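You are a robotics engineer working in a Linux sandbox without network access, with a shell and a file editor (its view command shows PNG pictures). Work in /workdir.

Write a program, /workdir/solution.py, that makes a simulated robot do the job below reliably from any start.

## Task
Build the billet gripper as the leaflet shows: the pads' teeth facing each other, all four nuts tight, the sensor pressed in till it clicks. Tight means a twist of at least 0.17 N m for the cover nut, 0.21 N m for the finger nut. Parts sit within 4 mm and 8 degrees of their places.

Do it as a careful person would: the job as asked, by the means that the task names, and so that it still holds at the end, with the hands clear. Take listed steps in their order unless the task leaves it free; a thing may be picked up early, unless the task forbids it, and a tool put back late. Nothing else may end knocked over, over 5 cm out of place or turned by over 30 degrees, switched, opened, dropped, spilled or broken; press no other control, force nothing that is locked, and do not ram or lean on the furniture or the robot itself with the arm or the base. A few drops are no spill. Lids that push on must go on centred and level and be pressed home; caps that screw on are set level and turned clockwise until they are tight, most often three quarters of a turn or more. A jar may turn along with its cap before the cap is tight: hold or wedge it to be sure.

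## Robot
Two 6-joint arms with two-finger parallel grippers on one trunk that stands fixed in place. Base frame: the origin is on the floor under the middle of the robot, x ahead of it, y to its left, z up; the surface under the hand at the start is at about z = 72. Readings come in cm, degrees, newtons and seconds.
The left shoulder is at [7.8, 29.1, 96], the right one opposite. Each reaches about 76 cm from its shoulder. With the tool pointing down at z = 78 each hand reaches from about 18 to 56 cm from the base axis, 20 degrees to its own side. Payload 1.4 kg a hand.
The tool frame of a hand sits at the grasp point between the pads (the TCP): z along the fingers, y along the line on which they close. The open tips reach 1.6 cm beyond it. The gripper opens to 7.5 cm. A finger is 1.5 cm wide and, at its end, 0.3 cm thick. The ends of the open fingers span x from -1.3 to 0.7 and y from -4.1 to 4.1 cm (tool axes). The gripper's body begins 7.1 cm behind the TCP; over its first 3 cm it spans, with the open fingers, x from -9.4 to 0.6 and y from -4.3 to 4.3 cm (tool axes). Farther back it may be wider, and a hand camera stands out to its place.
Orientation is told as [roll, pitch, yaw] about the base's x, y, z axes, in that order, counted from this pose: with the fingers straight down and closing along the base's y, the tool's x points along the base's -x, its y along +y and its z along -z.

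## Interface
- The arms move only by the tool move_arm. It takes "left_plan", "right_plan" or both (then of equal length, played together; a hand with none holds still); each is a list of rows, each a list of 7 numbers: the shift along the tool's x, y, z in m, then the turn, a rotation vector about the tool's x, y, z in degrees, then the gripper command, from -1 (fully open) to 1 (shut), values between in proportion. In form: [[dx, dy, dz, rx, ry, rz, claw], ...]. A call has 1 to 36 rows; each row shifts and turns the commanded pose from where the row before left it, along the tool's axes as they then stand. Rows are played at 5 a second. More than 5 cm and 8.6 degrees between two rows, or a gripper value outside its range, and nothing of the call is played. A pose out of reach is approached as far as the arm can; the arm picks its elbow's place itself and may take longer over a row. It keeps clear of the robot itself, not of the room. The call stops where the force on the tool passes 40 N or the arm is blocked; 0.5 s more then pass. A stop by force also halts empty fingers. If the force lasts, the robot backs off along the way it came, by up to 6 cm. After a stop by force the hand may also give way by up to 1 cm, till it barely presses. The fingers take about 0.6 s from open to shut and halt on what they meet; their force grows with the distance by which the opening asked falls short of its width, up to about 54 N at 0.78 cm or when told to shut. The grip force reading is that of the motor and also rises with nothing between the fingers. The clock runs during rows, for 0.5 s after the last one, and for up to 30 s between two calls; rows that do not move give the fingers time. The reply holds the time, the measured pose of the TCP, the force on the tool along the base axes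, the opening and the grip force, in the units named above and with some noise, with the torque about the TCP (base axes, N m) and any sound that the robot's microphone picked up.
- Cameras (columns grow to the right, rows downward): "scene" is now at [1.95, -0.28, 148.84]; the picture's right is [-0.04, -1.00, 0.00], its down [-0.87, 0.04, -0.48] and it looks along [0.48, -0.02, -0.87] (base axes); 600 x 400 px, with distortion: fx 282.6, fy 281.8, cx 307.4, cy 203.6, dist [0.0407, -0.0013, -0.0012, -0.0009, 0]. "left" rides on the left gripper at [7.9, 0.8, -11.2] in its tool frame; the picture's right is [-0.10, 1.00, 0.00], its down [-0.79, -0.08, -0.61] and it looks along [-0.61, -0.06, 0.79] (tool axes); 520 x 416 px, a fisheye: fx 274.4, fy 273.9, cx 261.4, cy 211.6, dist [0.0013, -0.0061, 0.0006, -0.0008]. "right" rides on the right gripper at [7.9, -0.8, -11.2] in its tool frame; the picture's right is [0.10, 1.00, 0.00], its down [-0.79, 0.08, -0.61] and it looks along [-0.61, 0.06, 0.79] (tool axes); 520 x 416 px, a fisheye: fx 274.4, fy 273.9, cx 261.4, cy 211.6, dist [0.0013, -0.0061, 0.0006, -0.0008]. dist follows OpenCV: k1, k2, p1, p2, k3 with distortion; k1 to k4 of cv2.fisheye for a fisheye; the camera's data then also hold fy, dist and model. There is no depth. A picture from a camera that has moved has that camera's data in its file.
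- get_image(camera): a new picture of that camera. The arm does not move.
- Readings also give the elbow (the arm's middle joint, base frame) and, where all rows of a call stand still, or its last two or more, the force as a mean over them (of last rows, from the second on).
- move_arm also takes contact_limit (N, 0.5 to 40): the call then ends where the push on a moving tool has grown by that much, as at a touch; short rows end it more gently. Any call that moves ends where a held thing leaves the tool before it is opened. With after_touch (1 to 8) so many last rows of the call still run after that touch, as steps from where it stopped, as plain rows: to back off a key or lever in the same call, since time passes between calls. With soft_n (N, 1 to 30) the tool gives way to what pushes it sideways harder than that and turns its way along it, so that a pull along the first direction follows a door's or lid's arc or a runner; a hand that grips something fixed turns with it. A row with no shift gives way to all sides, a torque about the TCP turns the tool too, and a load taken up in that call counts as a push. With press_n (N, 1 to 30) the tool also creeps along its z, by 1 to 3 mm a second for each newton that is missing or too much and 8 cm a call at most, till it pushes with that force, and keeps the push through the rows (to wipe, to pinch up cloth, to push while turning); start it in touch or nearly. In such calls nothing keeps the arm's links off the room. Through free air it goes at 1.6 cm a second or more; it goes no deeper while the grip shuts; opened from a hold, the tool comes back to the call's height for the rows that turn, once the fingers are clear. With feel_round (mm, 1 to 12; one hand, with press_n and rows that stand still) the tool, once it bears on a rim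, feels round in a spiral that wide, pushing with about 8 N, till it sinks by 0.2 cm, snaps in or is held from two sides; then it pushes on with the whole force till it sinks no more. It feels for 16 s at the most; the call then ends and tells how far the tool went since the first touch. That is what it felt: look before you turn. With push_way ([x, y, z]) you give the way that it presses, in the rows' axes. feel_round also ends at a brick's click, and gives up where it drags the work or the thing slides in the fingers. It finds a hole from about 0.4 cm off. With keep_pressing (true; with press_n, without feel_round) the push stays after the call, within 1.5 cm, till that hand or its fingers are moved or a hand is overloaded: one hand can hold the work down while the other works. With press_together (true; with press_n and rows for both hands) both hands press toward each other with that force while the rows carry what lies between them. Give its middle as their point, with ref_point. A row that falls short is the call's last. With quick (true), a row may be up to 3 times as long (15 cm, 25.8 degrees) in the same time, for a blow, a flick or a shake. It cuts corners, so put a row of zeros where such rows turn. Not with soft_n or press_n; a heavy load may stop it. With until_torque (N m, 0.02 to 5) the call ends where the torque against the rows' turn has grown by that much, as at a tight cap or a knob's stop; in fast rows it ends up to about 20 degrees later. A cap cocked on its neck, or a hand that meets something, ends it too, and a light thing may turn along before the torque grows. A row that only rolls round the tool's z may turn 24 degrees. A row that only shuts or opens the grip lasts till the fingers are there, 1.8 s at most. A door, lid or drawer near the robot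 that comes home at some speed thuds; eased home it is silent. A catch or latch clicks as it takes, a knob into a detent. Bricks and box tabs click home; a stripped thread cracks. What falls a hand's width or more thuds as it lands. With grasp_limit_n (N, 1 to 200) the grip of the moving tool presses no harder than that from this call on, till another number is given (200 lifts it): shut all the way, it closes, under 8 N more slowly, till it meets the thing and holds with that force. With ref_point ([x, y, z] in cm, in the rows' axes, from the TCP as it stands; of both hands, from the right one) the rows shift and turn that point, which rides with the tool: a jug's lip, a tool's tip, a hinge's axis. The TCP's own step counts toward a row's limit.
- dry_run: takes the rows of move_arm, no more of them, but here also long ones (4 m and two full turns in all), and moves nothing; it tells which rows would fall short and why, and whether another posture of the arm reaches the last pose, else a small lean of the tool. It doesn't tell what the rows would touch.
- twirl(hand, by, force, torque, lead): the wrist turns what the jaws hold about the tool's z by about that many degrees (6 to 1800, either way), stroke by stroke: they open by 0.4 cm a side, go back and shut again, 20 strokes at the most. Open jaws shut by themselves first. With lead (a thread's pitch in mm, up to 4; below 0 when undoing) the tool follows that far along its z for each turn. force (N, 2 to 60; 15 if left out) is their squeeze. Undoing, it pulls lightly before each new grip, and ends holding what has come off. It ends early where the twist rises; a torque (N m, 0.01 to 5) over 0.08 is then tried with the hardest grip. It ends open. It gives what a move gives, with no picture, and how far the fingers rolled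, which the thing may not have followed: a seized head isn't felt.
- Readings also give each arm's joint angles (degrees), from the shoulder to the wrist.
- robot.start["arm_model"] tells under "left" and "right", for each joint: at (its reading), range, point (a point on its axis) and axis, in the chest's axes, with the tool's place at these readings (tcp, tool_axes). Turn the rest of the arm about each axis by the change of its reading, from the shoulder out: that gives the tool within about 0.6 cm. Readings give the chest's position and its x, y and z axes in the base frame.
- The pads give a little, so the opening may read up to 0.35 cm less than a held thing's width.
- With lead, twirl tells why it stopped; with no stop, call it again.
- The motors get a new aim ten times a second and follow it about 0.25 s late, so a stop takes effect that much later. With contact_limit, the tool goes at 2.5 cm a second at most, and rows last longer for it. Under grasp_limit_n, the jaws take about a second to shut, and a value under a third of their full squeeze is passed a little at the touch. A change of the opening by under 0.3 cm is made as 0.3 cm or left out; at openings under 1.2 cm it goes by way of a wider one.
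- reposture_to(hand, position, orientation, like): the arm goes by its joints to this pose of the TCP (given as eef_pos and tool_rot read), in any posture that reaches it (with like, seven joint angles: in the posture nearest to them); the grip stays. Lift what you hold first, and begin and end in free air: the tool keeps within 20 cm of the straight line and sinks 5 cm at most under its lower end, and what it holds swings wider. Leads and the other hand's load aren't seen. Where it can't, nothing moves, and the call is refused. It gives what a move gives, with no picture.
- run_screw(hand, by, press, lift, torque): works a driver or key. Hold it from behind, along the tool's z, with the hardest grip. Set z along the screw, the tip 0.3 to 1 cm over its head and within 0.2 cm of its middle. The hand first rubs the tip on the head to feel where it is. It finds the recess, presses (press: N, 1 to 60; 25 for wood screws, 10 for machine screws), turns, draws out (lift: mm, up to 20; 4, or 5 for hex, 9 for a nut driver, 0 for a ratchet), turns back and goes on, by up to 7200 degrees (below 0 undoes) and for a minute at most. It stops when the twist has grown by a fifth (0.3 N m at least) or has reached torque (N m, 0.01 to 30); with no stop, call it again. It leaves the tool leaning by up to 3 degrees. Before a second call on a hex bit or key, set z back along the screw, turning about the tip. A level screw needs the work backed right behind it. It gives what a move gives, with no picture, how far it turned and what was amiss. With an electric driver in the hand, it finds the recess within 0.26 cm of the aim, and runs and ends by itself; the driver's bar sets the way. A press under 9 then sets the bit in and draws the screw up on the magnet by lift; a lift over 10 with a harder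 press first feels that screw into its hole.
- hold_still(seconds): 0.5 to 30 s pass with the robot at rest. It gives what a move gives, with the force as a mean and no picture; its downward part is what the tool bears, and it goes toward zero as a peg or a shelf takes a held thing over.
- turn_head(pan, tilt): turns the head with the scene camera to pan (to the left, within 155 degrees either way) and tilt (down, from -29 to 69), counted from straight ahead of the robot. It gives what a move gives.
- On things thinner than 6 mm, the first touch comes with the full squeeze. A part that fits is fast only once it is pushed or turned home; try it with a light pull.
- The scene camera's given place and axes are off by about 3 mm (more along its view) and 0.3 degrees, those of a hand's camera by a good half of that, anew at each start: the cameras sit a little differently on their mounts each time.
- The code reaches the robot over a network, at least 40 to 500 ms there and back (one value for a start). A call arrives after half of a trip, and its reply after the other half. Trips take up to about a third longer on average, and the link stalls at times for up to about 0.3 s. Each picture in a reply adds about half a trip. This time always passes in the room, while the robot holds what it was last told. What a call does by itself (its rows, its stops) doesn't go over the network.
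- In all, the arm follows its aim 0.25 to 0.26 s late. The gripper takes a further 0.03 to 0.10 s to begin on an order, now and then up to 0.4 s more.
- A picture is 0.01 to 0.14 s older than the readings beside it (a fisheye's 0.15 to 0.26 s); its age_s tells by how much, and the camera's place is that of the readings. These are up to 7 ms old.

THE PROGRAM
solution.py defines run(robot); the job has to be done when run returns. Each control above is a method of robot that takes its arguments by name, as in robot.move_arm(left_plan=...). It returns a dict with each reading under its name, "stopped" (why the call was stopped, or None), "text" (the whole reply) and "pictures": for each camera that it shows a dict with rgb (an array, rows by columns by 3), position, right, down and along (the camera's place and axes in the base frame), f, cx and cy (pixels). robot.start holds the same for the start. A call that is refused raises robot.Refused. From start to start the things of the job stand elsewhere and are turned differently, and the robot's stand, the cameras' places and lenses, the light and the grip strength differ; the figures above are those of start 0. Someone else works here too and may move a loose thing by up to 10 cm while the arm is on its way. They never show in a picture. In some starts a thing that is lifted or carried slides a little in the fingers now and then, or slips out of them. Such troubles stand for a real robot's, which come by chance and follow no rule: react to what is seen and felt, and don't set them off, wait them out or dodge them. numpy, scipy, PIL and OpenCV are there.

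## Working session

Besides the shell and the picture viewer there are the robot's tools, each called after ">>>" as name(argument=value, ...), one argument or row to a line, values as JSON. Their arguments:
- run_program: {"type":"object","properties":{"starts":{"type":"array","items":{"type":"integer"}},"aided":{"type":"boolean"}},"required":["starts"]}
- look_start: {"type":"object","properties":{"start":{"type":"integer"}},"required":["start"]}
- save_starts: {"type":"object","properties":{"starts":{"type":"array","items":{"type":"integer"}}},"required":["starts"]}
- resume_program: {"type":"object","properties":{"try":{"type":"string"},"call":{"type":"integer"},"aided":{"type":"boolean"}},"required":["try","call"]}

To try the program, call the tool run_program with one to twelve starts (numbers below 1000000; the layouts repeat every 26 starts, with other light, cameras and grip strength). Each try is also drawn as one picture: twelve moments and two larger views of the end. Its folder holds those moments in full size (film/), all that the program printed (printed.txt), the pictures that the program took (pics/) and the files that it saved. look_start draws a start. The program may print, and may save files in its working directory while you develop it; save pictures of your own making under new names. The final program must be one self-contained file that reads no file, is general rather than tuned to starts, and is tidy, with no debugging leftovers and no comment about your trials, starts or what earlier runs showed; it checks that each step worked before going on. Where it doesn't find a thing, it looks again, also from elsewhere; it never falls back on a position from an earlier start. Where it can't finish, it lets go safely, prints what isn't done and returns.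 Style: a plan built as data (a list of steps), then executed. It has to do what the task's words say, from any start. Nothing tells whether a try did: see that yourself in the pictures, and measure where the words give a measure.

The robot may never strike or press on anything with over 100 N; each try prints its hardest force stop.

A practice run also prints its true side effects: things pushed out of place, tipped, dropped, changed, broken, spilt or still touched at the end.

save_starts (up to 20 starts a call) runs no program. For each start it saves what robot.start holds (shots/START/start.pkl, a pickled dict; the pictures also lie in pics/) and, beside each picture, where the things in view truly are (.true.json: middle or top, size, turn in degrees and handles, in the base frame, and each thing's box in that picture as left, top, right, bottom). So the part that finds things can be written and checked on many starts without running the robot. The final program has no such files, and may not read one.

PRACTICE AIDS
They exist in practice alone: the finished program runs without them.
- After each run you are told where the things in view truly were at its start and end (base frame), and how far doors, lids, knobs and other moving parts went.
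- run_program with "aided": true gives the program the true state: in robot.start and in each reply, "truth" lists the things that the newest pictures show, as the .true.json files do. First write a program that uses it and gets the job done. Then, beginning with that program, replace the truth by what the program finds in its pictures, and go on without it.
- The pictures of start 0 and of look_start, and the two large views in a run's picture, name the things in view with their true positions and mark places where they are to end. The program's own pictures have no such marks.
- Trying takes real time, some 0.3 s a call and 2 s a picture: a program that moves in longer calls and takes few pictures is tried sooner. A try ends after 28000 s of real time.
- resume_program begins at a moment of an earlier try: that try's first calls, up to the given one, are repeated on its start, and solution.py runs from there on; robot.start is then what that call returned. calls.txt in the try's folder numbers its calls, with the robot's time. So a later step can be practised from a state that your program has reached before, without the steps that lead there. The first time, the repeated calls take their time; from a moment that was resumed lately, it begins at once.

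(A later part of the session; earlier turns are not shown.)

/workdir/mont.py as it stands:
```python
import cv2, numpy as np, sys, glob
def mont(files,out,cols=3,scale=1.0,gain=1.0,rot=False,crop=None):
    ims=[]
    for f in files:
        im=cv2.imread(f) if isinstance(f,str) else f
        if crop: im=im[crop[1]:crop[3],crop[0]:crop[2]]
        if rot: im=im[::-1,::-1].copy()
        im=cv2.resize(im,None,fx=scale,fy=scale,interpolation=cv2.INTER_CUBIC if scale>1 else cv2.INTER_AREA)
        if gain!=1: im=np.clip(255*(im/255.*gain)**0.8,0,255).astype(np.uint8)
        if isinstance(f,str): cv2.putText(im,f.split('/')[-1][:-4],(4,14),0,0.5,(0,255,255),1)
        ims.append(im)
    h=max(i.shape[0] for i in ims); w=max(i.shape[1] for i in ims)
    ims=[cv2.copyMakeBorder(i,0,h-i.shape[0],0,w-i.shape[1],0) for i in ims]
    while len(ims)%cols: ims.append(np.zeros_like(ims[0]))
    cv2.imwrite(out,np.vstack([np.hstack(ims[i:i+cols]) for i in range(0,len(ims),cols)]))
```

```bash
cd /workdir && cat src/5_plan.py
```

```text
# ---------------------------------------------------------------- obstacles and grasps

def hand_points():
    """Points on the hand as x, y, z and the side of the finger that carries them; those near the tips first."""
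    tips, rest = [], []
    for a, b in zip(FINGER_OUTLINE, FINGER_OUTLINE[1:]):
        near = min(a[1], b[1]) >= -3
        for x, z, thick in np.linspace(a, b, 2 + int(np.hypot(*(b - a)[:2]) / (0.4 if near else 1.2)))[1:]:
            (tips if near else rest).extend((x, side * y, z, side) for side in (1, -1) for y in (0, thick))
    rest += [(x, y, -6.3, 0) for x in np.linspace(-9.4, 0.7, 7) for y in np.linspace(-5.2, 5.2, 7)]
    rest += [(x, y, -9.5, 0) for x in (-9.4, -4.4, 0.7) for y in (-5.2, 0, 5.2)]
    rest += [(x, y, z, 0) for z in (-12, -15, -18, -21) for x, y, _ in circle(-4.4, 0, 3.6, 0, 8)]
    rest += [(x, y, z, 0) for x, z in ((8.8, -10.5), (7, -11.9), (10.1, -12.3), (8.4, -13.6)) for y in (-1.7, 0, 1.7)]
    rest += [(x, 0, -11.6, 0) for x in (1.5, 3, 4.5, 6)]
    return np.array(tips + rest), len(tips)


HAND, TIP_POINTS = hand_points()
SHELF = Shape()
SHELF.solid('dark', square(-15, 14.9, -42.8, 42.8, 79), square(-15, 14.9, -42.8, 42.8, 85))


class Obstacles:
    """A height map of what stands on the table."""

    CELL = 0.2

    def __init__(self, things, wall, level):
        self.heights = np.full((EXTENT * CELL / self.CELL).astype(int), level, np.float32)
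        solids = [apply(thing.pose, solid.corners) for thing in things for solid in thing.kind.shape.solids]
        for corners in sorted(solids, key=lambda corners: corners[:, 2].max()):
            fill(self.heights, cells(corners, self.CELL), float(corners[:, 2].max()))
        for corners in wall:
            fill(self.heights, cells(corners, self.CELL), float(corners[:, 2].max()))
        self.grown = {}

    def above(self, points, margin):
        """How far each point is over whatever lies within the margin of it."""
        if margin not in self.grown:
            self.grown[margin] = cv2.dilate(self.heights, disc(round(margin / self.CELL)))
        i, j = np.moveaxis(np.clip(np.round(cells(points, self.CELL)).astype(int), 0, np.array(self.heights.shape) - 1), -1, 0)
        return points[..., 2] - self.grown[margin][i, j]

    def clearance(self, tools, openings, margin=0.2, carried=np.zeros((0, 3))):
        """The least height of the hand, and of what it carries, over the obstacles, for each tool pose."""
        R, p = np.swapaxes(tools[:, :3, :3], 1, 2), tools[:, None, :3, 3]
        points = HAND[:, :3] @ R + p + HAND[:, 3:] * R[:, None, 1] * np.reshape(openings, (-1, 1, 1)) / 2
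        least = np.minimum(self.above(points[:, :TIP_POINTS], margin).min(1),
                           self.above(points[:, TIP_POINTS:], margin + 0.6).min(1) - 0.3)
        return np.minimum(least, self.above(carried @ R + p, margin).min(1, initial=99))


# `tool` is the tool's pose in the thing's frame before the jaws shut, `held` the same afterwards.
Grasp = namedtuple('Grasp', 'tool held span grip')
Stop = namedtuple('Stop', 'thing tool opening')
Carry = namedtuple('Carry', 'cost arm grasp source target final')


def tilt_of(tools):
    return np.arctan2(-tools[..., 2, 0], -tools[..., 2, 2]) / RAD


def level(tools):
    """Whether the jaws close along the level, with the fingers leaning no more than the hand's shape allows."""
    return (np.abs(tools[..., 2, 1]) < 0.1) & (tilt_of(tools) > -41) & (tilt_of(tools) < 76)


def grasps(kind, rests=None):
    """All the ways to hold a thing in these rests that keep the fingertips off the table."""
    rests, options = rests or kind.rests[:1], []
    flips = (0,) if len(kind.spins) > 1 and all(rest[2, 2] > 0.99 for rest in rests) else (0, 180)
    for grip, flip, lean in product(kind.grips, flips, range(-180, 180, 5)):
        centred = pose(grip.point) @ turn('z', grip.across) @ turn('x', 90 * grip.endwise) @ aim((0, 0, 0), flip, lean) @ shift(z=-TIP)
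        span, lifts = (grip.width + 2.4 * np.sin(abs(grip.skew) * RAD)) / np.cos(grip.skew * RAD), []
        for rest in rests:
            if not level(rest @ centred):
                continue
            lifts.append(max(0.14 - apply(rest @ centred, HAND[:TIP_POINTS, :3])[:, 2].min(), 0))
            held, pivot = inverse(rest) @ shift(z=lifts[-1]) @ rest @ centred, inverse(rest) @ pose(apply(rest, grip.point))
            fingers = apply(held, HAND[:, :3] + np.outer(HAND[:, 3], (0, grip.width / 2 + 0.1, 0)))
            if lifts[-1] < 0.9 and lifts[-1] not in lifts[:-1] and not kind.shape.holds(fingers).any():
                options.append(Grasp(pivot @ turn('z', grip.skew) @ inverse(pivot) @ held, held, min(span, 5.9), grip))
    return options


def posture_cost(arm, tools, lift, stretch=2.0, ahead=0.0):
    """How awkward these tool poses are for an arm; infinite where they, or the poses above them, are out of reach.
    Close to the body, the pose above may lie so far ahead."""
    q = arm.joints_at(shift(z=lift) @ tools)
    left = np.minimum(arm.room_at(tools), np.max([arm.room_at(shift(x, 0, lift) @ tools) for x in {0, ahead}], 0))
    cost = ((tilt_of(tools) - 15) / 35) ** 2 + stretch * ramp(q[..., 2], 70, 25) ** 2 + ((q[..., 4] - 90) / 45) ** 2 \
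        + (q[..., 5] / 130) ** 2 + 2 * ramp(q[..., 3], 74, 86) ** 2 + 2 * ramp(left, 10, 2) ** 2
    return np.where(left > 2, cost, np.inf)


def site_costs(kind, sites, arm, options, obstacles, lift, seating=False):
    """For each pose of the thing and each grasp: the cost, the best equivalent pose's turn, and the jaws' opening."""
    loose = len(sites) == 1 and not seating
    spins = range(0, 360, 5) if kind.spins == ROUND and loose else kind.spins
    spins = turn('z', np.array(spins if abs(sites[0][2, 2]) > 0.9 else [0]))
    tools = np.array(sites)[:, None, None] @ spins @ np.array([grasp.tool for grasp in options])[:, None]
    cost, todo = np.full(tools.shape[:3], np.inf), level(tools)
    cost[todo] = posture_cost(arm, tools[todo], lift, 4.0 if seating else 2.0, 1.5 * loose)
    if len(sites) > 1:
        cost[(cost > 4) | (cost > cost.min(2, keepdims=True))] = np.inf
    spans = np.broadcast_to(np.array([grasp.span for grasp in options])[:, None], cost.shape)
    openings, todo = np.zeros(cost.shape), np.isfinite(cost)
    todo[todo] = obstacles.clearance(shift(z=lift) @ tools[todo], spans[todo] + 1.6) > 0.1
    cost[~todo] = np.inf
    for slack, margin, extra in ((1.6, 0.6, 0), (1.6, 0.2, 0.4), (0.9, 0.2, 1.2), (0.45, 0, 2.0))[:3 + seating]:
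        free = todo.copy()
        free[todo] = obstacles.clearance(tools[todo], spans[todo] + slack, margin) > 0.05
        cost[free] += extra
        openings[free] = spans[free] + slack
        todo &= ~free
    cost[todo] = np.inf
    best = cost.argmin(2)[..., None]
    return (np.take_along_axis(cost, best, 2)[..., 0] + [grasp.grip.cost / 2 for grasp in options],
            spins[best[..., 0]], np.take_along_axis(openings, best, 2)[..., 0])


def plan_carry(thing, seat, rise, relays, arms, obstacles, favourite=None, aside=False):
    """The first carry of the cheapest way to the seat, straight or by setting the thing down in between.
    The relays are the poses in which it could be set down, in one list for each of its rests."""
    kind, source = thing.kind, thing.pose
    options = grasps(kind, kind.way_up(source))
    after = [grasp._replace(tool=grasp.held, span=grasp.grip.width) for grasp in options]
    starts = [site_costs(kind, [source], arm, options, obstacles, 2.5) for arm in arms]
    seated = [grasp._replace(tool=shift(z=grasp.grip.short or 0) @ grasp.tool) for grasp in after]
    ends = [site_costs(kind, [seat], arm, seated, obstacles, rise + 0.3, True) for arm in arms]
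    direct = np.array([2 * end[0][0] for end in ends]) + [np.inf if grasp.grip.short is None else 0 for grasp in options]
    onward, via = direct, np.full(direct.shape, -1)
    if relays:
        batches = [batch for sites in relays for batch in np.array_split(sites, 1 + len(sites) // 20)]
        stops = [[np.concatenate(parts) for parts in zip(*(site_costs(kind, sites, arm, after, obstacles, 3.0) for sites in batches))]
                 for arm in arms]
        costs, relays = np.array([stop[0] for stop in stops]), sum(relays, [])
        for _ in range(3):
            by_relay = costs + (costs + onward[:, None]).min((0, 2))[:, None] + 3
            via = np.where(by_relay.min(1) < direct, by_relay.argmin(1), -1)
            onward = np.minimum(direct, by_relay.min(1))
        if aside:
            onward, via = by_relay.min(1), by_relay.argmin(1)
    total = np.array([start[0][0] - 0.7 * (arm is favourite) for start, arm in zip(starts, arms)]) + onward \
        + [2 * thing.missed.count(grasp.grip) for grasp in options]
    a, g = np.unravel_index(total.argmin(), total.shape)
    if not np.isfinite(total[a, g]):
        return None

    def stop(table, site, k, grasp):
        T = site @ table[1][k, g]
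        return Stop(T, T @ grasp.tool, table[2][k, g])

    k = via[a, g]
    target = stop(ends[a], seat, 0, after[g]) if k < 0 else stop(stops[a], relays[k], k, after[g])
    return Carry(total[a, g], arms[a], options[g], stop(starts[a], source, 0, options[g]), target, k < 0)



def plan_shove(thing, ways, arms, obstacles, with_thing):
    """The easiest of these ways to shove a thing, with the shut fingertips, to where it can be picked up.
    Gives the arm, the tool's pose behind the thing and the tool's way from there."""
    kind, options, best = thing.kind, grasps(thing.kind, thing.kind.way_up(thing.pose)), (np.inf, None)
    corners = apply(thing.pose, kind.shape.corners())
    foot, height = np.r_[thing.centre()[:2], corners[:, 2].min()], min(np.ptp(corners[:, 2]), 2)
    outline = ConvexHull((corners - foot)[:, :2]).equations
    tools = np.array([aim(foot, heading, tilt) @ turn('z', roll) @ shift(z=-1.6)
                      for heading in range(-180, 180, 15) for tilt in (-30, -15, 0, 15, 30, 45, 55, 60, 65) for roll in (0, 50, -50)])
    for way in ways:
        if min(obstacles.above(corners + k * way, 0).min() for k in (0.3, 0.6, 1)) < -0.3:
            continue
        ahead = way / np.linalg.norm(way)
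        after = min(site_costs(kind, [pose(way) @ thing.pose], arm, options, obstacles, 2.5)[0].min() for arm in arms) \
            + np.linalg.norm(way) / 4
        edge = 1 / (outline[:, :2] @ ahead[:2] / outline[:, 2]).max()
        for arm, behind in product(arms, (0.4, 1, 1.8, 2.6)) if after < best[0] else ():
            starts, stroke = pose(-(edge + behind) * ahead) @ tools, way + behind * ahead
            starts = starts[arm.room_at(shift(z=1) @ starts) > 2]
            lifts = 0.2 - with_thing.clearance(starts, 0, 0.2 * (behind > 0.5))
            starts[:, 2, 3] += lifts
            costs = after + 3 * lifts / height + 2 * (behind < 0.5) + sum(posture_cost(arm, pose(k * stroke) @ starts, 2) for k in (0, 1)) / 4
            costs[(lifts > height + 0.2) | (np.min([obstacles.clearance(pose(k * stroke) @ starts, 0) for k in (0.3, 0.6, 1)], 0) < 0.1)] = np.inf
            if costs.min(initial=np.inf) < best[0]:
                best = costs.min(), (arm, starts[costs.argmin()], stroke)
    return best[1]
```

```bash
cd /workdir && sed -n '378,470p' runs/072_start70/log.txt | grep -v dry_run | cut -c1-160; echo ....; sed -n '490,575p' runs/072_start70/log.txt | grep -v dry_run | cut -c1-150 | sed 's/Grip(point=.*False)//'; tail -8 runs/072_start70/log.txt | cut -c1-200
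```

```text
   TRUE cover nut [60.8, -9.6, 80.3] 81.0 0
   TRUE cover nut [60.8, 7.6, 80.3] -61.0 0
#754 carry finger left 2.68 final Grip(point=(0, 3.96, 0.95), across=90, width=2.78, cost=0, skew=0, short=0, endwise=False) 40.07 40.15
#761 pick miss [-0.06 -0.03 -0.   -0.63  0.44  0.11]
#762 closed 2.74 2.78
#766 hover [-0.   -0.    3.7  -0.04  0.48 -0.15]
  #767 l sees finger(held) q0.45 n282 blur 0.9 surprise 2.4
#767 watch [True] [ 0.02 -0.02  3.75  0.06  0.17 -0.19]
  #771 l sees finger(held) q0.45 n280 blur 0.8 surprise 1.4
  #772 r sees finger(held) q0.60 n141 blur 0.6 surprise 4.5
#772 watch [True, True] [ 0.16  0.19  3.71  0.32 -4.44 -0.19]
#776 watch [True, True] [-0.1  -0.03  2.91  0.01  0.64  0.14]
#777 poise [0.08 0.1 ]
#783 tap [0. 0.] [-0.05  0.02 -0.  ] [-0.11  0.09  0.08] [-0.38  0.25  1.39  0.91  1.63  0.08]
#784 down [ 0.48 -0.11  1.32  0.05 -0.74  0.33]
#785 pushed [ 0.42 -0.1   1.3  -0.14 -0.68  0.24]
#786 pushed [ 0.23 -0.11  1.29 -0.01 -0.31  0.02]
#787 pushed [ 0.24  0.04  1.26  0.39 -0.    0.19]
#789 watch [True, True] [0.19 0.08 1.33 0.41 0.17 0.16]
#792 poise [0.09 0.11]
#799 tap [0. 0.] [-0.01  0.02 -0.21] [ 0.31 -0.15 -0.14] [ 0.32 -0.16  1.37  0.36  0.93 -0.14]
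#805 tap [0. 0.] [-0.11  0.02 -0.49] [ 0.23 -0.16 -0.31] [ 0.23 -0.16  1.35  0.41  1.24 -0.31]
#811 tap [0. 0.] [-0.24  0.08 -0.25] [-0.08  0.01 -0.25] [-0.06  0.    1.42  0.52  2.08 -0.25]
#817 tap [0.07 0.04] [-0.07  0.1  -0.13] [ 0.43 -0.14  0.01] [ 0.44 -0.15  1.35  0.28  0.81  0.01]
#824 tap [0.07 0.04] [-0.28  0.24 -0.04] [-0.29  0.24  0.04] [-0.27  0.23  1.38  0.98  2.18  0.04]
#831 tap [0.07 0.04] [-0.17  0.2   0.01] [-0.11  0.19  0.08] [-0.1   0.18  1.36  0.94  1.9   0.08]
#837 tap [0.07 0.  ] [-0.04  0.07 -0.09] [-0.07  0.06 -0.08] [-0.07  0.06  1.35  0.49  1.66 -0.08]
#841 tap [0.07 0.  ] [-0.02 -0.   -0.27] [ 0.58 -0.35 -0.23] [ 0.87 -0.52  2.72 -0.97 -0.5  -0.23]
#845 hover [-0.11  0.13  3.63  0.22  0.43  0.07]
#846 watch [True] [-0.14  0.14  3.59  0.24  0.52  0.03]
#851 watch [True, True] [-0.14  0.24  3.58  0.24  0.43  0.66]
#855 watch [True, True] [-0.14  0.2   3.01  0.28  0.47  0.59]
#856 poise [0.08 0.1 ]
#860 tap [0. 0.] [-0.07 -0.01 -0.04] [ 0.11 -0.12  0.02] [-0.04 -0.03  1.86  0.31  0.72  0.02]
#861 down [ 0.3   0.01  1.29  0.02 -0.33  0.25]
#862 pushed [ 0.19 -0.01  1.3   0.08 -0.05  0.18]
#863 pushed [-0.07 -0.04  1.23  0.12  0.41 -0.12]
#864 pushed [-0.04  0.11  1.25  0.33  0.38  0.03]
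#866 watch [True, True] [-0.04  0.13  1.31  0.34  0.13  0.05]
#869 poise [0.09 0.12]
#877 tap [0. 0.] [-0.14  0.03 -0.06] [-0.16 -0.02 -0.12] [-0.14 -0.03  1.37  0.86  1.25 -0.12]
#883 tap [0.04 0.  ] [0.06 0.05 0.05] [0.13 0.07 0.18] [0.14 0.07 1.32 1.01 0.65 0.18]
#892 tap [ 0.   -0.03] [-0.13  0.01 -0.02] [-0.13  0.04 -0.1 ] [-0.12  0.04  1.34  0.9   1.25 -0.1 ]
#899 tap [ 0.04 -0.03] [ 0.11 -0.01  0.01] [ 0.1  -0.19 -0.12] [ 0.1  -0.18  1.28  0.68  0.76 -0.12]
#905 tap [ 0.04 -0.03] [ 0.   -0.02 -0.1 ] [ 0.24 -0.1   0.06] [ 0.24 -0.1   1.32  0.61  0.55  0.06]
#913 tap [ 0.   -0.03] [-0.07 -0.01 -0.08] [-0.01 -0.04  0.01] [-0.   -0.04  1.34  0.72  0.95  0.01]
#922 tap [0.   0.14] [ 0.18  0.05 -0.08] [ 0.52 -0.26  0.01] [ 0.54 -0.27  1.39  0.64 -0.37  0.01]
#931 tap [0.   0.14] [-0.34  0.44  0.18] [-0.18  0.32  0.2 ] [-0.17  0.31  1.35  1.85  1.31  0.2 ]
#935 hover [-0.21  0.02  3.39  0.47  0.54  0.13]
#936 watch [True] [-0.26 -0.02  3.34  0.49  0.7   0.04]
#941 watch [True, True] [-0.23  0.1   3.36  0.47  0.6   0.12]
#945 watch [True, True] [-0.23  0.1   2.62  0.3   0.65  0.35]
#948 poise [0.09 0.12]
#953 tap [0. 0.] [-0.05  0.06  0.13] [-0.04  0.06  0.21] [-0.3   0.22  1.38  0.99  0.97  0.21]
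#954 down [ 0.42 -0.11  1.35 -0.2  -1.53  0.24]
#955 pushed [ 0.37 -0.11  1.33 -0.3  -1.68  0.2 ]
#956 pushed [ 0.15 -0.21  1.27 -0.22 -1.39 -0.05]
#957 pushed [ 0.14 -0.1   1.27  0.01 -1.21 -0.01]
#959 watch [True, True] [ 0.18 -0.02  1.34  0.06 -1.3   0.07]
#962 poise [0.1  0.12]
#969 tap [0. 0.] [-0.01 -0.01 -0.15] [ 0.17 -0.13 -0.09] [ 0.18 -0.14  1.41  0.68 -0.23 -0.09]
#977 tap [0. 0.] [-0.05  0.02 -0.  ] [ 0.07 -0.13  0.03] [ 0.06 -0.13  1.31  0.77  0.27  0.03]
#985 tap [0.   0.04] [-0.1   0.06  0.16] [ 0.25 -0.18  0.15] [ 0.25 -0.18  1.35  0.78 -0.29  0.15]
#990 tap [0.   0.04] [-0.17  0.16  0.34] [-0.05  0.14  0.54] [-0.06  0.15  1.31  1.56  0.52  0.54]
#995 tap [0. 0.] [-0.19  0.14 -0.05] [ 0.03 -0.04 -0.02] [ 0.02 -0.04  1.31  1.    0.22 -0.02]
#1001 tap [0.07 0.11] [-0.14  0.23  0.15] [0.   0.01 0.15] [-0.01  0.02  1.29  1.32  0.23  0.15]
#1006 tap [0.11 0.11] [-0.07  0.27 -0.31] [ 0.19  0.26 -0.06] [ 0.13  0.29  1.09  2.25  0.07 -0.06]
#1011 tap [-0.1 -0.1] [-0.32 -0.01 -0.38] [-0.17 -0.13 -0.37] [-0.17 -0.13  1.33  0.74  0.51 -0.37]
Trouble: the left finger does not go in.
== saved t1011 at call 1011 time 1540.3 real 904
  #1025 l sees finger(held) q0.43 n306 blur 0.7 surprise 4.2
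  #1025 l sees finger(held) q0.45 n308 blur 6.3 surprise 3.2
  #1025 l sees finger(held) q0.45 n292 blur 25.7 surprise 5.0
#1037 carry finger left 13.04 relay Grip(point=(0, 3.96, 0.95), across=90, width=2.78, cost=0, skew=0, short=0, endwise=False) 53.7 -35.0
  #1039 l sees finger q0.54 n213 blur 3.2 surprise 7.9
#1043 carry finger left 3.69 final Grip(point=(0, 3.96, 0.95), across=90, width=2.78, cost=0, skew=0, short=0, endwise=False) 40.06 40.12
#1051 pick miss [ 0.02 -0.18 -0.01 -0.33 -0.27 -0.04]
#1052 closed 2.74 2.78
#1055 hover [-0.24  0.04  3.56  0.23  0.56  0.2 ]
....
#1117 tap [ 0.   -0.17] [ 0.   -0.08  0.02] [ 0.16 -0.23 -0.07] [ 0.15 -0.22  1.28 -0.49  0.63 -0.07]
#1123 tap [-0.03 -0.17] [-0.13 -0.09 -0.09] [ 0.09 -0.19 -0.09] [ 0.09 -0.19  1.33 -0.42  0.62 -0.09]
#1130 tap [0.   0.11] [-0.2   0.29  0.05] [0.   0.19 0.05] [-0.02  0.21  1.23  0.67  0.98  0.05]
#1134 hover [-0.05  0.2   3.52  0.53  0.69  0.08]
#1135 watch [True] [-0.04  0.24  3.5   0.55  0.75  0.09]
  #1140 r sees slider q0.54 n48 blur 1.0 surprise 1.7
#1140 watch [True, True] [-0.06  0.32  3.53  0.55  0.62  0.24]
#1144 watch [True, True] [-0.08  0.23  2.76  0.19  0.54  0.03]
#1147 poise [0.09 0.11]
#1151 tap [0. 0.] [-0.06  0.01  0.02] [-0.13 -0.03 -0.07] [-0.41  0.14  1.33  0.73  2.7  -0.07]
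#1152 down [ 0.64 -0.07  1.32 -0.33 -1.22  0.42]
#1153 pushed [ 0.52 -0.05  1.28 -0.42 -1.13  0.28]
#1154 pushed [ 0.31 -0.09  1.29 -0.34 -0.54  0.06]
#1155 pushed [ 0.33  0.03  1.27 -0.17 -0.38  0.14]
#1157 watch [True, True] [ 0.3   0.01  1.32 -0.09 -0.42  0.13]
#1160 poise [0.09 0.11]
#1162 tap [0. 0.] [-0.    0.04 -0.22] [ 0.18  0.03 -0.08] [ 0.19  0.02  1.38  0.13  0.54 -0.08]
#1169 tap [0. 0.] [-0.04 -0.01 -0.05] [ 0.01 -0.07 -0.19] [ 0.01 -0.07  1.34 -0.47  0.74 -0.19]
#1175 tap [0.   0.07] [-0.05  0.08 -0.07] [ 0.06 -0.04 -0.11] [ 0.06 -0.04  1.35 -0.38  0.53 -0.11]
#1184 tap [-0.03  0.07] [-0.3   0.26 -0.01] [-0.08  0.14  0.05] [-0.06  0.13  1.39  0.16  0.96  0.05]
#1191 tap [-0.1  -0.03] [-0.17  0.08 -0.03] [-0.13 -0.08 -0.11] [-0.13 -0.08  1.33 -0.46  0.84 -0.11]
#1200 tap [0.07 0.11] [-0.02  0.26  0.  ] [0.09 0.27 0.01] [0.06 0.29 1.2  0.39 0.7  0.01]
#1209 tap [0.04 0.07] [-0.07  0.18  0.25] [0.14 0.14 0.39] [-0.05  0.26  0.52  0.19  1.11  0.39]
#1210 down [0.05 0.24 0.02 0.2  0.62 0.13]
#1214 centred [ 0.04  0.14  0.05 -0.27  0.85 -0.23]
  #1218 l sees finger q0.72 n280 blur 11.3 surprise 4.6
Done: left finger.
== saved 7 at call 1218 time 1835.0 real 1101
   TRUE gripper finger [56.9, 2.8, 80.3] -91.0 6
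   TRUE gripper finger [43.2, 37.1, 72.8] -79.0 0
#1225 carry finger left 13.04 relay  53.69 -35.0
  #1227 l sees finger q0.45 n204 blur 3.2 surprise 3.2
#1231 carry finger left 13.04 relay  53.69 -35.0
  #1233 l sees finger q0.51 n204 blur 3.1 surprise 8.2
#1237 carry finger left 13.04 relay  53.7 -35.0
  #1239 l sees finger q0.51 n204 blur 3.1 surprise 8.1
#1243 carry finger left 13.04 relay  53.7 -35.0
  #1245 l sees finger q0.45 n205 blur 3.1 surprise 3.3
  #1247 l sees finger q0.44 n200 blur 1.3 surprise 1.9
#1251 carry finger left 13.04 relay  53.7 -35.0
  #1253 l sees finger q0.52 n204 blur 3.0 surprise 7.6
#1257 carry finger left 13.03 relay  53.69 -35.0
  #1259 l sees finger q0.44 n201 blur 3.1 surprise 3.5
#1263 carry finger left 13.03 relay  53.69 -35.0
  #1265 l sees finger q0.52 n202 blur 3.0 surprise 7.9
#1269 carry finger left 13.03 relay  53.69 -35.0
  #1271 l sees finger q0.52 n205 blur 3.0 surprise 7.8
#1275 carry finger left 13.03 relay  53.69 -35.0
  #1277 l sees finger q0.53 n207 blur 3.0 surprise 8.0
#1281 carry finger left 13.03 relay  53.67 -35.0
  #1283 l sees finger q0.51 n205 blur 3.0 surprise 7.8
#1287 carry finger left 13.03 relay  53.69 -35.0
  #1289 l sees finger q0.53 n205 blur 3.0 surprise 7.9
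#1293 carry finger left 13.03 relay  53.69 -35.0
  #1295 l sees finger q0.53 n204 blur 3.0 surprise 7.9
Trouble: the finger could not be picked up.
== saved t1295 at call 1295 time 2176.1 real 1495
#1305 carry finger left 13.03 relay  53.68 -35.0
  #1307 l sees finger q0.50 n224 blur 3.2 surprise 6.4
#1311 carry finger left 13.03 relay  53.68 -35.0
  #1313 l sees finger q0.54 n210 blur 3.1 surprise 7.5
#1317 carry finger left 13.03 relay  53.68 -35.0
  #1319 l sees finger q0.46 n209 blur 3.2 surprise 5.1
  #1322 l sees finger q0.51 n206 blur 1.2 surprise 7.2
#1326 carry finger left 13.03 relay  53.69 -35.0
  #1328 l sees finger q0.55 n206 blur 3.1 surprise 7.6
#1332 carry finger left 13.02 relay  53.68 -35.0
  #1334 l sees finger q0.54 n246 blur 3.2 surprise 3.6
  #1338 l sees finger q0.50 n224 blur 1.5 surprise 5.2
#1342 pick miss [-0.11  0.04 -0.02  0.23  0.69  0.31]
#1343 closed 2.74 2.78
  #1345 l sees finger(held) q0.42 n167 blur 4.9 surprise 2.0
  #1345 l sees finger(held) q0.42 n167 blur 13.1 surprise 1.8
  #1345 l sees finger(held) q0.42 n167 blur 50.2 surprise 1.8
  #1348 l sees finger(held) q0.43 n173 blur 50.2 surprise 2.8
  #1348 l sees finger(held) q0.43 n173 blur 51.6 surprise 2.8
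  #1348 l sees finger(held) q0.43 n173 blur 70.8 surprise 2.8
#1357 carry finger left 6.02 final  -34.95 55.12
#1363 pick miss [ 0.05  0.03 -0.03 -0.04 -0.26  0.44]
#1364 closed 2.74 2.78
#1368 hover [-0.1   0.    3.57 -0.09  0.69 -0.11]
   #2113 move_arm: ['heard: snap']
#2113 push 16 [2.4, 0.5, 16.1] 1.26
#2114 push 19 [1.7, 0.3, 18.6] 1.26
Done: sensor.
== saved 13 at call 2119 time 3639.4 real 2426
   TRUE jaw sensor [56.7, -9.2, 78.8] 127.0 0
#2121 lagged (np.float64(56.12693001109445), np.float64(79.63959358682564))
The hands could not be put away: the right hand falls short of its goal.
```

```bash
cd /workdir && ls runs/072_start70/m | grep -E "^(07[5-8]|122|123|130|133|134).*finger\.jpg" | tr '\n' ' '; python -c "
from mont import *
import glob
mont([glob.glob('runs/072_start70/m/%s_finger.jpg'%k)[0] for k in ('0767','0771','0772','0776','1225','1227','1233','1307')],'v.png',4,0.85,1.0)"
```

```text
0754_finger.jpg 0756_finger.jpg 0757_finger.jpg 0764_finger.jpg 0767_finger.jpg 0771_finger.jpg 0772_finger.jpg 0775_finger.jpg 0776_finger.jpg 0788_finger.jpg 0789_finger.jpg 1225_finger.jpg 1227_finger.jpg 1231_finger.jpg 1233_finger.jpg 1237_finger.jpg 1239_finger.jpg 1305_finger.jpg 1307_finger.jpg 1332_finger.jpg 1334_finger.jpg 1338_finger.jpg 1345_finger.jpg 1348_finger.jpg 
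```

View /workdir/v.png

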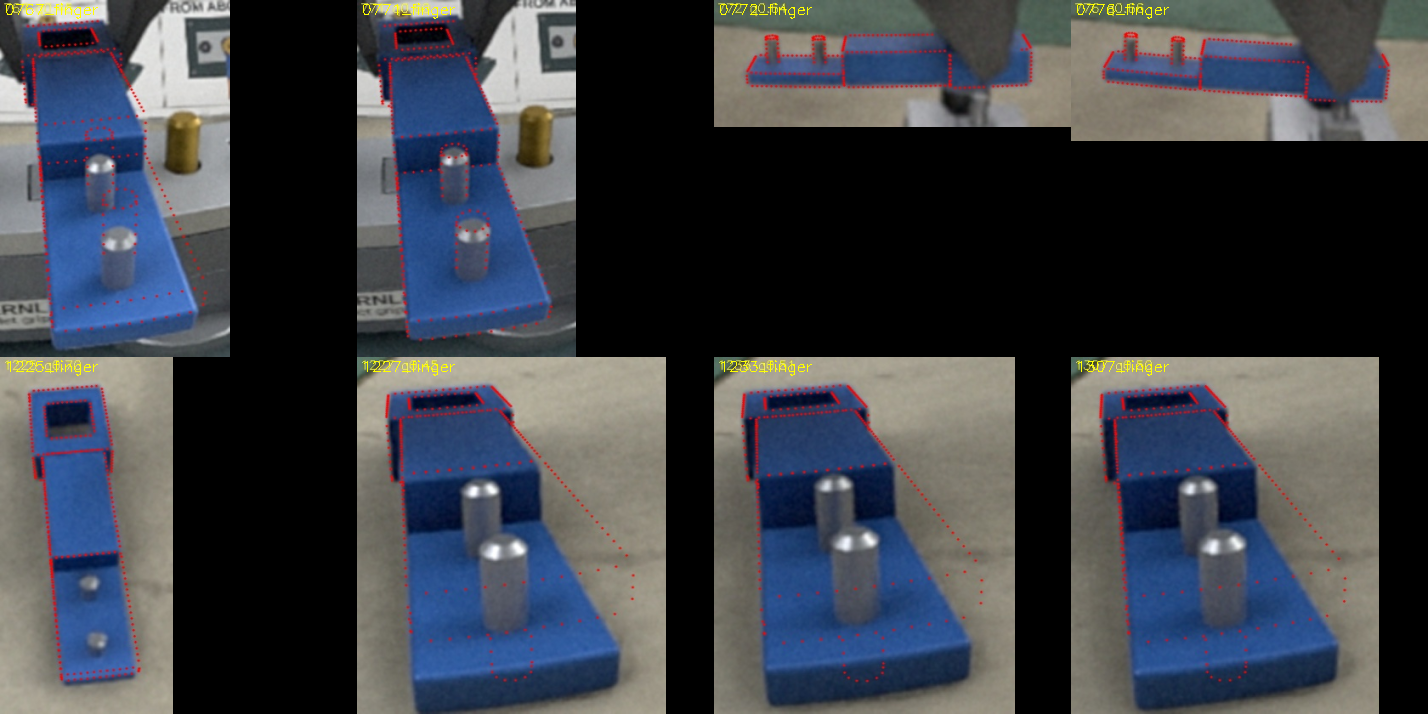

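```bash
cd /workdir && sed -n 1,126p src/6_look.py; grep -n "class Picture" -B12 -A175 src/3_pictures.py | cut -d- -f2- | head -200
```

```text
# ---------------------------------------------------------------- looking and getting about

APART = 2.5


def legs_through(corners):
    return [np.linspace(a, b, 2 + int(np.abs(b - a).max() / 1.5)) for a, b in zip(corners, corners[1:])]


class Bench:
    """The work place: what stands where, how to look at it, and how to get a hand there."""

    def __init__(self, robot):
        self.robot, self.knowledge = robot, Knowledge()
        self.arms = [Arm(robot, name, self.knowledge) for name in SIDES]
        self.housing, self.top, self.paper, self.allowed, self.wall = None, None, None, None, []
        self.last_seen, self.upset, self.refuted = {}, set(), []
        for arm in self.arms:
            picture = self.picture(arm)
            arm.mount = inverse(arm.told) @ picture.told
            self.measure_mount(picture)
            arm.resync()

    def other(self, arm):
        return self.arms[arm is self.arms[0]]

    def loose(self, kind=None):
        return [thing for thing in self.knowledge.things
                if not thing.fitted and thing.holder is None and kind in (None, thing.kind)]

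    def table(self):
        return TABLE if self.housing is None else self.housing.pose[2, 3] - 0.12

    def needed(self, kind):
        return kind.count - sum(thing.kind is kind for thing in self.knowledge.things if thing.fitted or thing.holder)

    def spares(self, kind):
        """The likeliest loose things of a kind, no more of them than are still needed."""
        return sorted(self.loose(kind), key=lambda thing: -thing.credit())[:self.needed(kind)]

    def sure(self, kind):
        """The spare things of a kind that have been seen well."""
        return [thing for thing in self.spares(kind) if thing.credit() > 0.58]

    def standing(self):
        """All that stands on the table, without the doubtful finds of a kind whose number is full."""
        return [thing for thing in self.knowledge.things if thing.holder is None
                and (thing.fitted or thing.score > 0.58 and self.needed(thing.kind) or thing in self.spares(thing.kind))]

    def obstacles(self, *without):
        things = [thing for thing in self.standing() if thing not in without]
        return Obstacles(things, self.wall, self.table())

    # -------- pictures

    def picture(self, arm):
        """A new picture from a hand's camera, or from the head's for None, once the arm has stopped swaying."""
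        time.sleep(0.3)
        camera = arm.name if arm else 'scene'
        picture = Picture(self.robot.get_image(camera=camera)['pictures'][camera])
        picture.arm = arm
        return picture

    def camera(self, picture):
        return self.knowledge.camera(picture.arm, picture)[0]

    def screen(self, picture, loose=True):
        """Notes what may block the picture's view: the arms and the things known so far."""
        back = inverse(self.camera(picture))
        picture.screens = [(thing, thing.kind.shape, back @ thing.world(), 0.08) for thing in self.knowledge.things
                           if loose or thing.fitted or thing.holder]
        for arm in self.arms:
            picture.screens.append((None, gripper_shape(arm.opening), back @ arm.tool(), 0.15 if picture.arm else 2))
            if arm is not picture.arm:
                picture.screens.append((None, arm.shape(), back, 0.5))
        picture.screens.append((None, SHELF, back, 1.8))

    def measure(self, picture, thing, least=0.45, trust=True):
        """Fits a thing's edges near where it is expected and learns from that; tells whether it was there."""
        self.screen(picture)
        shape = thing.kind.shape
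        expected, H, doubt = self.knowledge.expect(picture.arm, picture, thing)
        points, pixels, _, weights = picture.outline(shape, expected, thing)
        if weights.sum() < (50 if thing is self.housing else 10):
            return None
        motion = picture.motion(expected, points, pixels)
        blur = np.sqrt(np.einsum('nij,jk,nik->n', motion, doubt, motion).mean())
        fits = [picture.fit(shape, expected, doubt, None, thing, (2.5, 1.5, 1, 0.7, 0.7)[2 if blur < 1.2 else 0:])]
        if blur > 2 or fits[0].quality < 0.55:
            start = picture.slide(shape, expected, int(np.clip(3 * blur, 6, 45)), thing)
            fits.append(picture.fit(shape, expected, doubt, start, thing, (4, 2.5, 1.5, 1, 0.7, 0.7)[1 if blur < 6 else 0:]))
        fit = max(fits, key=lambda fit: fit.quality)
        away = untwist(inverse(expected) @ fit.pose)
        surprise = np.sqrt(away @ np.linalg.solve(doubt, away))
        trace('measure', picture, thing, fit, blur, surprise)
        if trust and picture.arm and fit.quality > 0.55:
            if thing.holder and surprise > 3.5:
                self.knowledge.loosen(thing, spread(0.3, 0.03, 0.3, 0.5, 4, 0.5))
                return self.measure(picture, thing, least, False)
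            if surprise > 4.5 and thing in [self.housing] + self.loose():
                self.knowledge.distrust(picture.arm, surprise / 2)
                if thing is not self.housing:
                    self.knowledge.loosen(thing, spread(0.1, 0.1, 0.1, 1, 1, 1))
                return self.measure(picture, thing, least, False)
        if fit.quality < least or surprise > 6:
            return False
        self.knowledge.learn(expected, H, doubt, fit)
        return True

    def measure_mount(self, picture):
        """Learns from the open fingertips how the camera sits on its hand."""
        picture.screens = []
        expected, H, doubt = self.knowledge.expect_fingertips(picture.arm)
        fit = max((picture.fit(FINGERTIPS, expected, doubt, start, None, (4, 2.5, 1.5, 1, 0.7, 0.7))
                   for start in (None, picture.slide(FINGERTIPS, expected, 10))), key=lambda fit: fit.quality)
        if fit.quality > 0.55:
            self.knowledge.learn(expected, H, doubt, fit)

    def look(self, arm, *things):
        """Takes a picture and measures the housing, where it is near, and these things in it."""
        picture = self.picture(arm)
        if np.linalg.norm(self.camera(picture)[:3, 3] - self.housing.centre()) < 38:
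            self.measure(picture, self.housing)
        return picture, [self.measure(picture, thing) for thing in things]


# ---------------------------------------------------------------- pictures

4:class Picture:
    """One camera picture. Poses that its methods take are in the camera's frame."""

    def __init__(self, data):
        u, _, v = np.linalg.svd(np.array([data['right'], data['down'], data['along']], float).T)
        self.told = pose(data['position'], u @ v)
        self.focal = np.array([data['f'], data.get('fy', data['f'])])
        self.centre = np.array([data['cx'], data['cy']])
        self.dist, self.fisheye = np.array(data['dist'], float), data['model'] == 'fisheye'
        self.rgb = np.asarray(data['rgb'])[..., :3].astype(np.float32)
        self.light = cv2.GaussianBlur(128 * (self.rgb / 128) ** 1.8, (0, 0), 0.6)
        self.screens = []

    def project(self, points):
        k = self.dist
        if self.fisheye:
            r = np.hypot(points[..., 0], points[..., 1])
            t = np.arctan2(r, points[..., 2])
            bent = t * np.polyval([*k[3::-1], 1], t * t)
            return self.centre + self.focal * points[..., :2] * (bent / np.maximum(r, 1e-9))[..., None]
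        x, y = np.moveaxis(points[..., :2] / np.maximum(points[..., 2:], 1e-3), -1, 0)
        r = np.minimum(x * x + y * y, 9)
        radial = np.polyval([k[4], k[1], k[0], 1], r)
        return self.centre + self.focal * np.stack([x * radial + 2 * k[2] * x * y + k[3] * (r + 2 * x * x),
                                                    y * radial + 2 * k[3] * x * y + k[2] * (r + 2 * y * y)], -1)

    def shows(self, points, without=None):
        """Which points lie in the picture, with nothing known in front of them."""
        pixels = self.project(points)
        seen = ((pixels > 3) & (pixels < np.array(self.rgb.shape[1::-1]) - 4)).all(1) & (points[:, 2] > 1)
        if self.fisheye:
            seen &= np.linalg.norm(pixels - self.centre, axis=1) < 272
        for owner, shape, T, grow in self.screens:
            if owner is None or owner is not without:
                back = inverse(T)
                seen[seen] = ~shape.hides(apply(back, points[seen]), back[:3, 3], grow)
        return seen

    @staticmethod
    def read(image, pixels):
        pixels = pixels.astype(np.float32)
        return cv2.remap(image, pixels[..., 0], pixels[..., 1], cv2.INTER_LINEAR, borderMode=cv2.BORDER_REPLICATE)

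    def outline(self, shape, T, owner=None):
        """The visible edge points of a shape, their pixels, their normals and their weights."""
        eye = inverse(T)[:3, 3]
        points, tangents = shape.edges(eye)
        seen = ~shape.hides(points, eye)
        view = eye - shape.points
        seen[:len(view)] &= (view * shape.faces[:, :3]).sum(1) * (view * shape.faces[:, 3:]).sum(1) <= 0
        seen[seen] = self.shows(apply(T, points[seen]), owner)
        points, tangents = points[seen], tangents[seen]
        pixels = self.project(apply(T, points))
        along = (self.project(apply(T, points + 0.01 * tangents)) - pixels) * 100
        length = np.maximum(np.linalg.norm(along, axis=1), 1e-9)
        return points, pixels, np.c_[-along[:, 1], along[:, 0]] / length[:, None], np.minimum(length * shape.step / 3, 1)

    def crossings(self, pixels, normals, reach):
        """Offsets and strengths of the picture's edges along each normal."""
        steps = np.arange(-reach - 0.5, reach + 0.75, 0.5)
        spots = pixels[:, None] + steps[None, :, None] * normals[:, None]
        side = np.c_[normals[:, 1], -normals[:, 0]][:, None]
        left, middle, right = (self.read(self.light, spots + k * side) for k in (-1, 0, 1))
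        profile = (left + middle + right) / 3
        level = cv2.blur(profile.mean(2), (13, 1))[:, 1:-1] + 30

        def contrast(change):
            grey = change.mean(2, keepdims=True)
            return np.sqrt(grey[..., 0] ** 2 + 2 * ((change - grey) ** 2).sum(2)) / level

        g = np.maximum(contrast(profile[:, 2:] - profile[:, :-2]) - 0.35 * contrast((right - left)[:, 1:-1]), 0)
        a, b, c = g[:, :-2], g[:, 1:-1], g[:, 2:]
        offsets = steps[2:-2] + 0.25 * np.clip((a - c) / np.minimum(a - 2 * b + c, -1e-9), -1, 1)
        return offsets, np.where((b >= a) & (b > c) & (b > 0.012), b * b / (b * b + 0.04 ** 2), 0)

    def motion(self, T, points, pixels):
        """How the pixels move for each small twist of the shape."""
        return np.stack([self.project(apply(T @ twist(e * 1e-4), points)) - pixels for e in np.eye(6)], -1) * 1e4

    def fit(self, shape, expected, doubt, start=None, owner=None, widths=(2.5, 1.5, 1, 0.7, 0.7)):
        """Draws the shape's edges onto the picture's; gives the pose, what the picture tells and how well it fits."""
        T, prior = expected if start is None else start, np.linalg.inv(doubt)
        for width in widths:
            points, pixels, normals, weights = self.outline(shape, T, owner)
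            if weights.sum() < 3:
                return Fit(T, np.zeros((6, 6)), 0.0, 0.0)
            offsets, strengths = self.crossings(pixels, normals, np.ceil(2.5 * width + 1))
            J = np.einsum('nij,ni->nj', self.motion(T, points, pixels), normals)
            away, step = untwist(inverse(expected) @ T), np.zeros(6)
            for _ in range(4):
                pull = strengths * np.exp(-0.5 * ((offsets - (J @ step)[:, None]) / width) ** 2)
                total = pull.sum(1)
                target = (pull * offsets).sum(1) / np.maximum(total, 1e-9)
                support = weights * total / (total + 0.25)
                told = J.T @ (J * support[:, None]) / width ** 2
                step = np.linalg.solve(told + prior, J.T @ (support * target) / width ** 2 - prior @ away)
            T = T @ twist(step)
        return Fit(T, told, support.sum() / weights.sum(), weights.sum())

    def slide(self, shape, T, reach, owner=None):
        """Swings the shape about the camera to where its edges match best, within so many pixels."""
        points, pixels, normals, weights = self.outline(shape, T, owner)
        if weights.sum() < 3:
            return T
        grey = self.light.mean(2, keepdims=True)
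        layers = np.concatenate([grey, 1.41 * (self.light - grey)], 2)
        gx, gy = (cv2.Sobel(layers, cv2.CV_32F, *order) / (8 * (grey + 30)) for order in ((1, 0), (0, 1)))
        xx, xy, yy = (gx * gx).sum(2), (gx * gy).sum(2), (gy * gy).sum(2)
        grain = cv2.GaussianBlur(np.stack([xx - yy, 2 * xy], -1) / (xx + yy + 0.035 ** 2)[..., None], (0, 0), 1.5)
        grain = np.pad(grain, ((reach, reach), (reach, reach), (0, 0)))
        cells = np.round(pixels[:, ::-1]).astype(int)
        low, high = cells.min(0), cells.max(0) + 1
        stencil = np.zeros((*(high - low), 2), np.float32)
        nx, ny = normals.T
        np.add.at(stencil, tuple((cells - low).T), np.c_[nx * nx - ny * ny, 2 * nx * ny] * weights[:, None])
        match = cv2.matchTemplate(grain[low[0]:high[0] + 2 * reach, low[1]:high[1] + 2 * reach], stencil, cv2.TM_CCORR)
        centre = apply(T, points.mean(0))[None]
        swing = np.linalg.pinv(self.motion(np.eye(4), centre, self.project(centre))[0, :, 3:])
        return twist(np.r_[0, 0, 0, swing @ (np.array(cv2.minMaxLoc(match)[3]) - reach)]) @ T


Fit = namedtuple('Fit', 'pose told quality amount')
Find = namedtuple('Find', 'score kind pose')

CELL = 0.25
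CORNER, EXTENT = np.array([-15.0, -95.0]), np.array([480, 760])


def cells(points, size=CELL):
    return (np.asarray(points)[..., :2] - CORNER) / size


def places(low=(0, 0), high=EXTENT):
    """The points of the table's plane that a range of cells stands for."""
    i, j = np.meshgrid(np.arange(low[0], high[0]), np.arange(low[1], high[1]), indexing='ij')
    return np.stack([CORNER[0] + i * CELL, CORNER[1] + j * CELL, np.full(i.shape, TABLE)], -1)


def fill(image, spots, value):
    cv2.fillConvexPoly(image, cv2.convexHull(np.round(spots[:, ::-1] * 16).astype(np.int32)), value, shift=4)


def disc(radius):
    return cv2.getStructuringElement(cv2.MORPH_ELLIPSE, (2 * radius + 1, 2 * radius + 1))


class TopView:
    """A picture laid flat on the table's plane and sorted into colours, judged against the table's own."""

    def __init__(self, picture, camera, bare=None, centre=None, radius=None, paper=None):
        self.picture, self.camera = picture, camera
        self.low, high = np.zeros(2, int), EXTENT
        if centre is not None:
            self.low, high = (np.clip(cells(centre) + k * radius / CELL, 0, EXTENT).astype(int) for k in (-1, 1))
        self.window = np.s_[self.low[0]:high[0], self.low[1]:high[1]]
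        self.places = places(self.low, high)
        points = apply(inverse(camera), self.places)
        coarse = points[::2, ::2]
        seen = picture.shows(coarse.reshape(-1, 3)).reshape(coarse.shape[:2]).repeat(2, 0).repeat(2, 1)
        self.seen = seen[:points.shape[0], :points.shape[1]].astype(np.float32)
        self.ground = self.seen if paper is None else self.seen * ~paper[self.window]
        logs = np.log(picture.read(cv2.GaussianBlur(picture.rgb, (0, 0), 0.7), picture.project(points)) + 4)
        tone = np.stack([logs[..., 0] - logs[..., 1], logs[..., 1] - logs[..., 2], logs.mean(2)], -1)
        self.colours = self.sort(tone - self.table_tone(tone, None if bare is None else bare[self.window]))

    def table_tone(self, tone, bare):
        """The bare table's colour at each place: known from before, or the commonest warm one in the middle."""
        seen = self.seen > 0
        if bare is not None and (seen & bare).sum() > 200:
            usual = np.median(tone[seen & bare], axis=0)
        else:
            rays = self.places - self.camera[:3, 3]
            middle = rays @ self.camera[:3, 2] > 0.9 * np.linalg.norm(rays, axis=2)
            warm = tone[seen & middle & (tone[..., 0] > -0.08) & (tone[..., 1] > 0.08) & (tone[..., 2] > 3.9)]
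            warm = warm[::1 + len(warm) // 600] if len(warm) else tone[0]
            usual = warm[np.argmax((np.abs(warm[:, None] - warm) < [0.03, 0.03, 0.15]).all(2).sum(1))]
```

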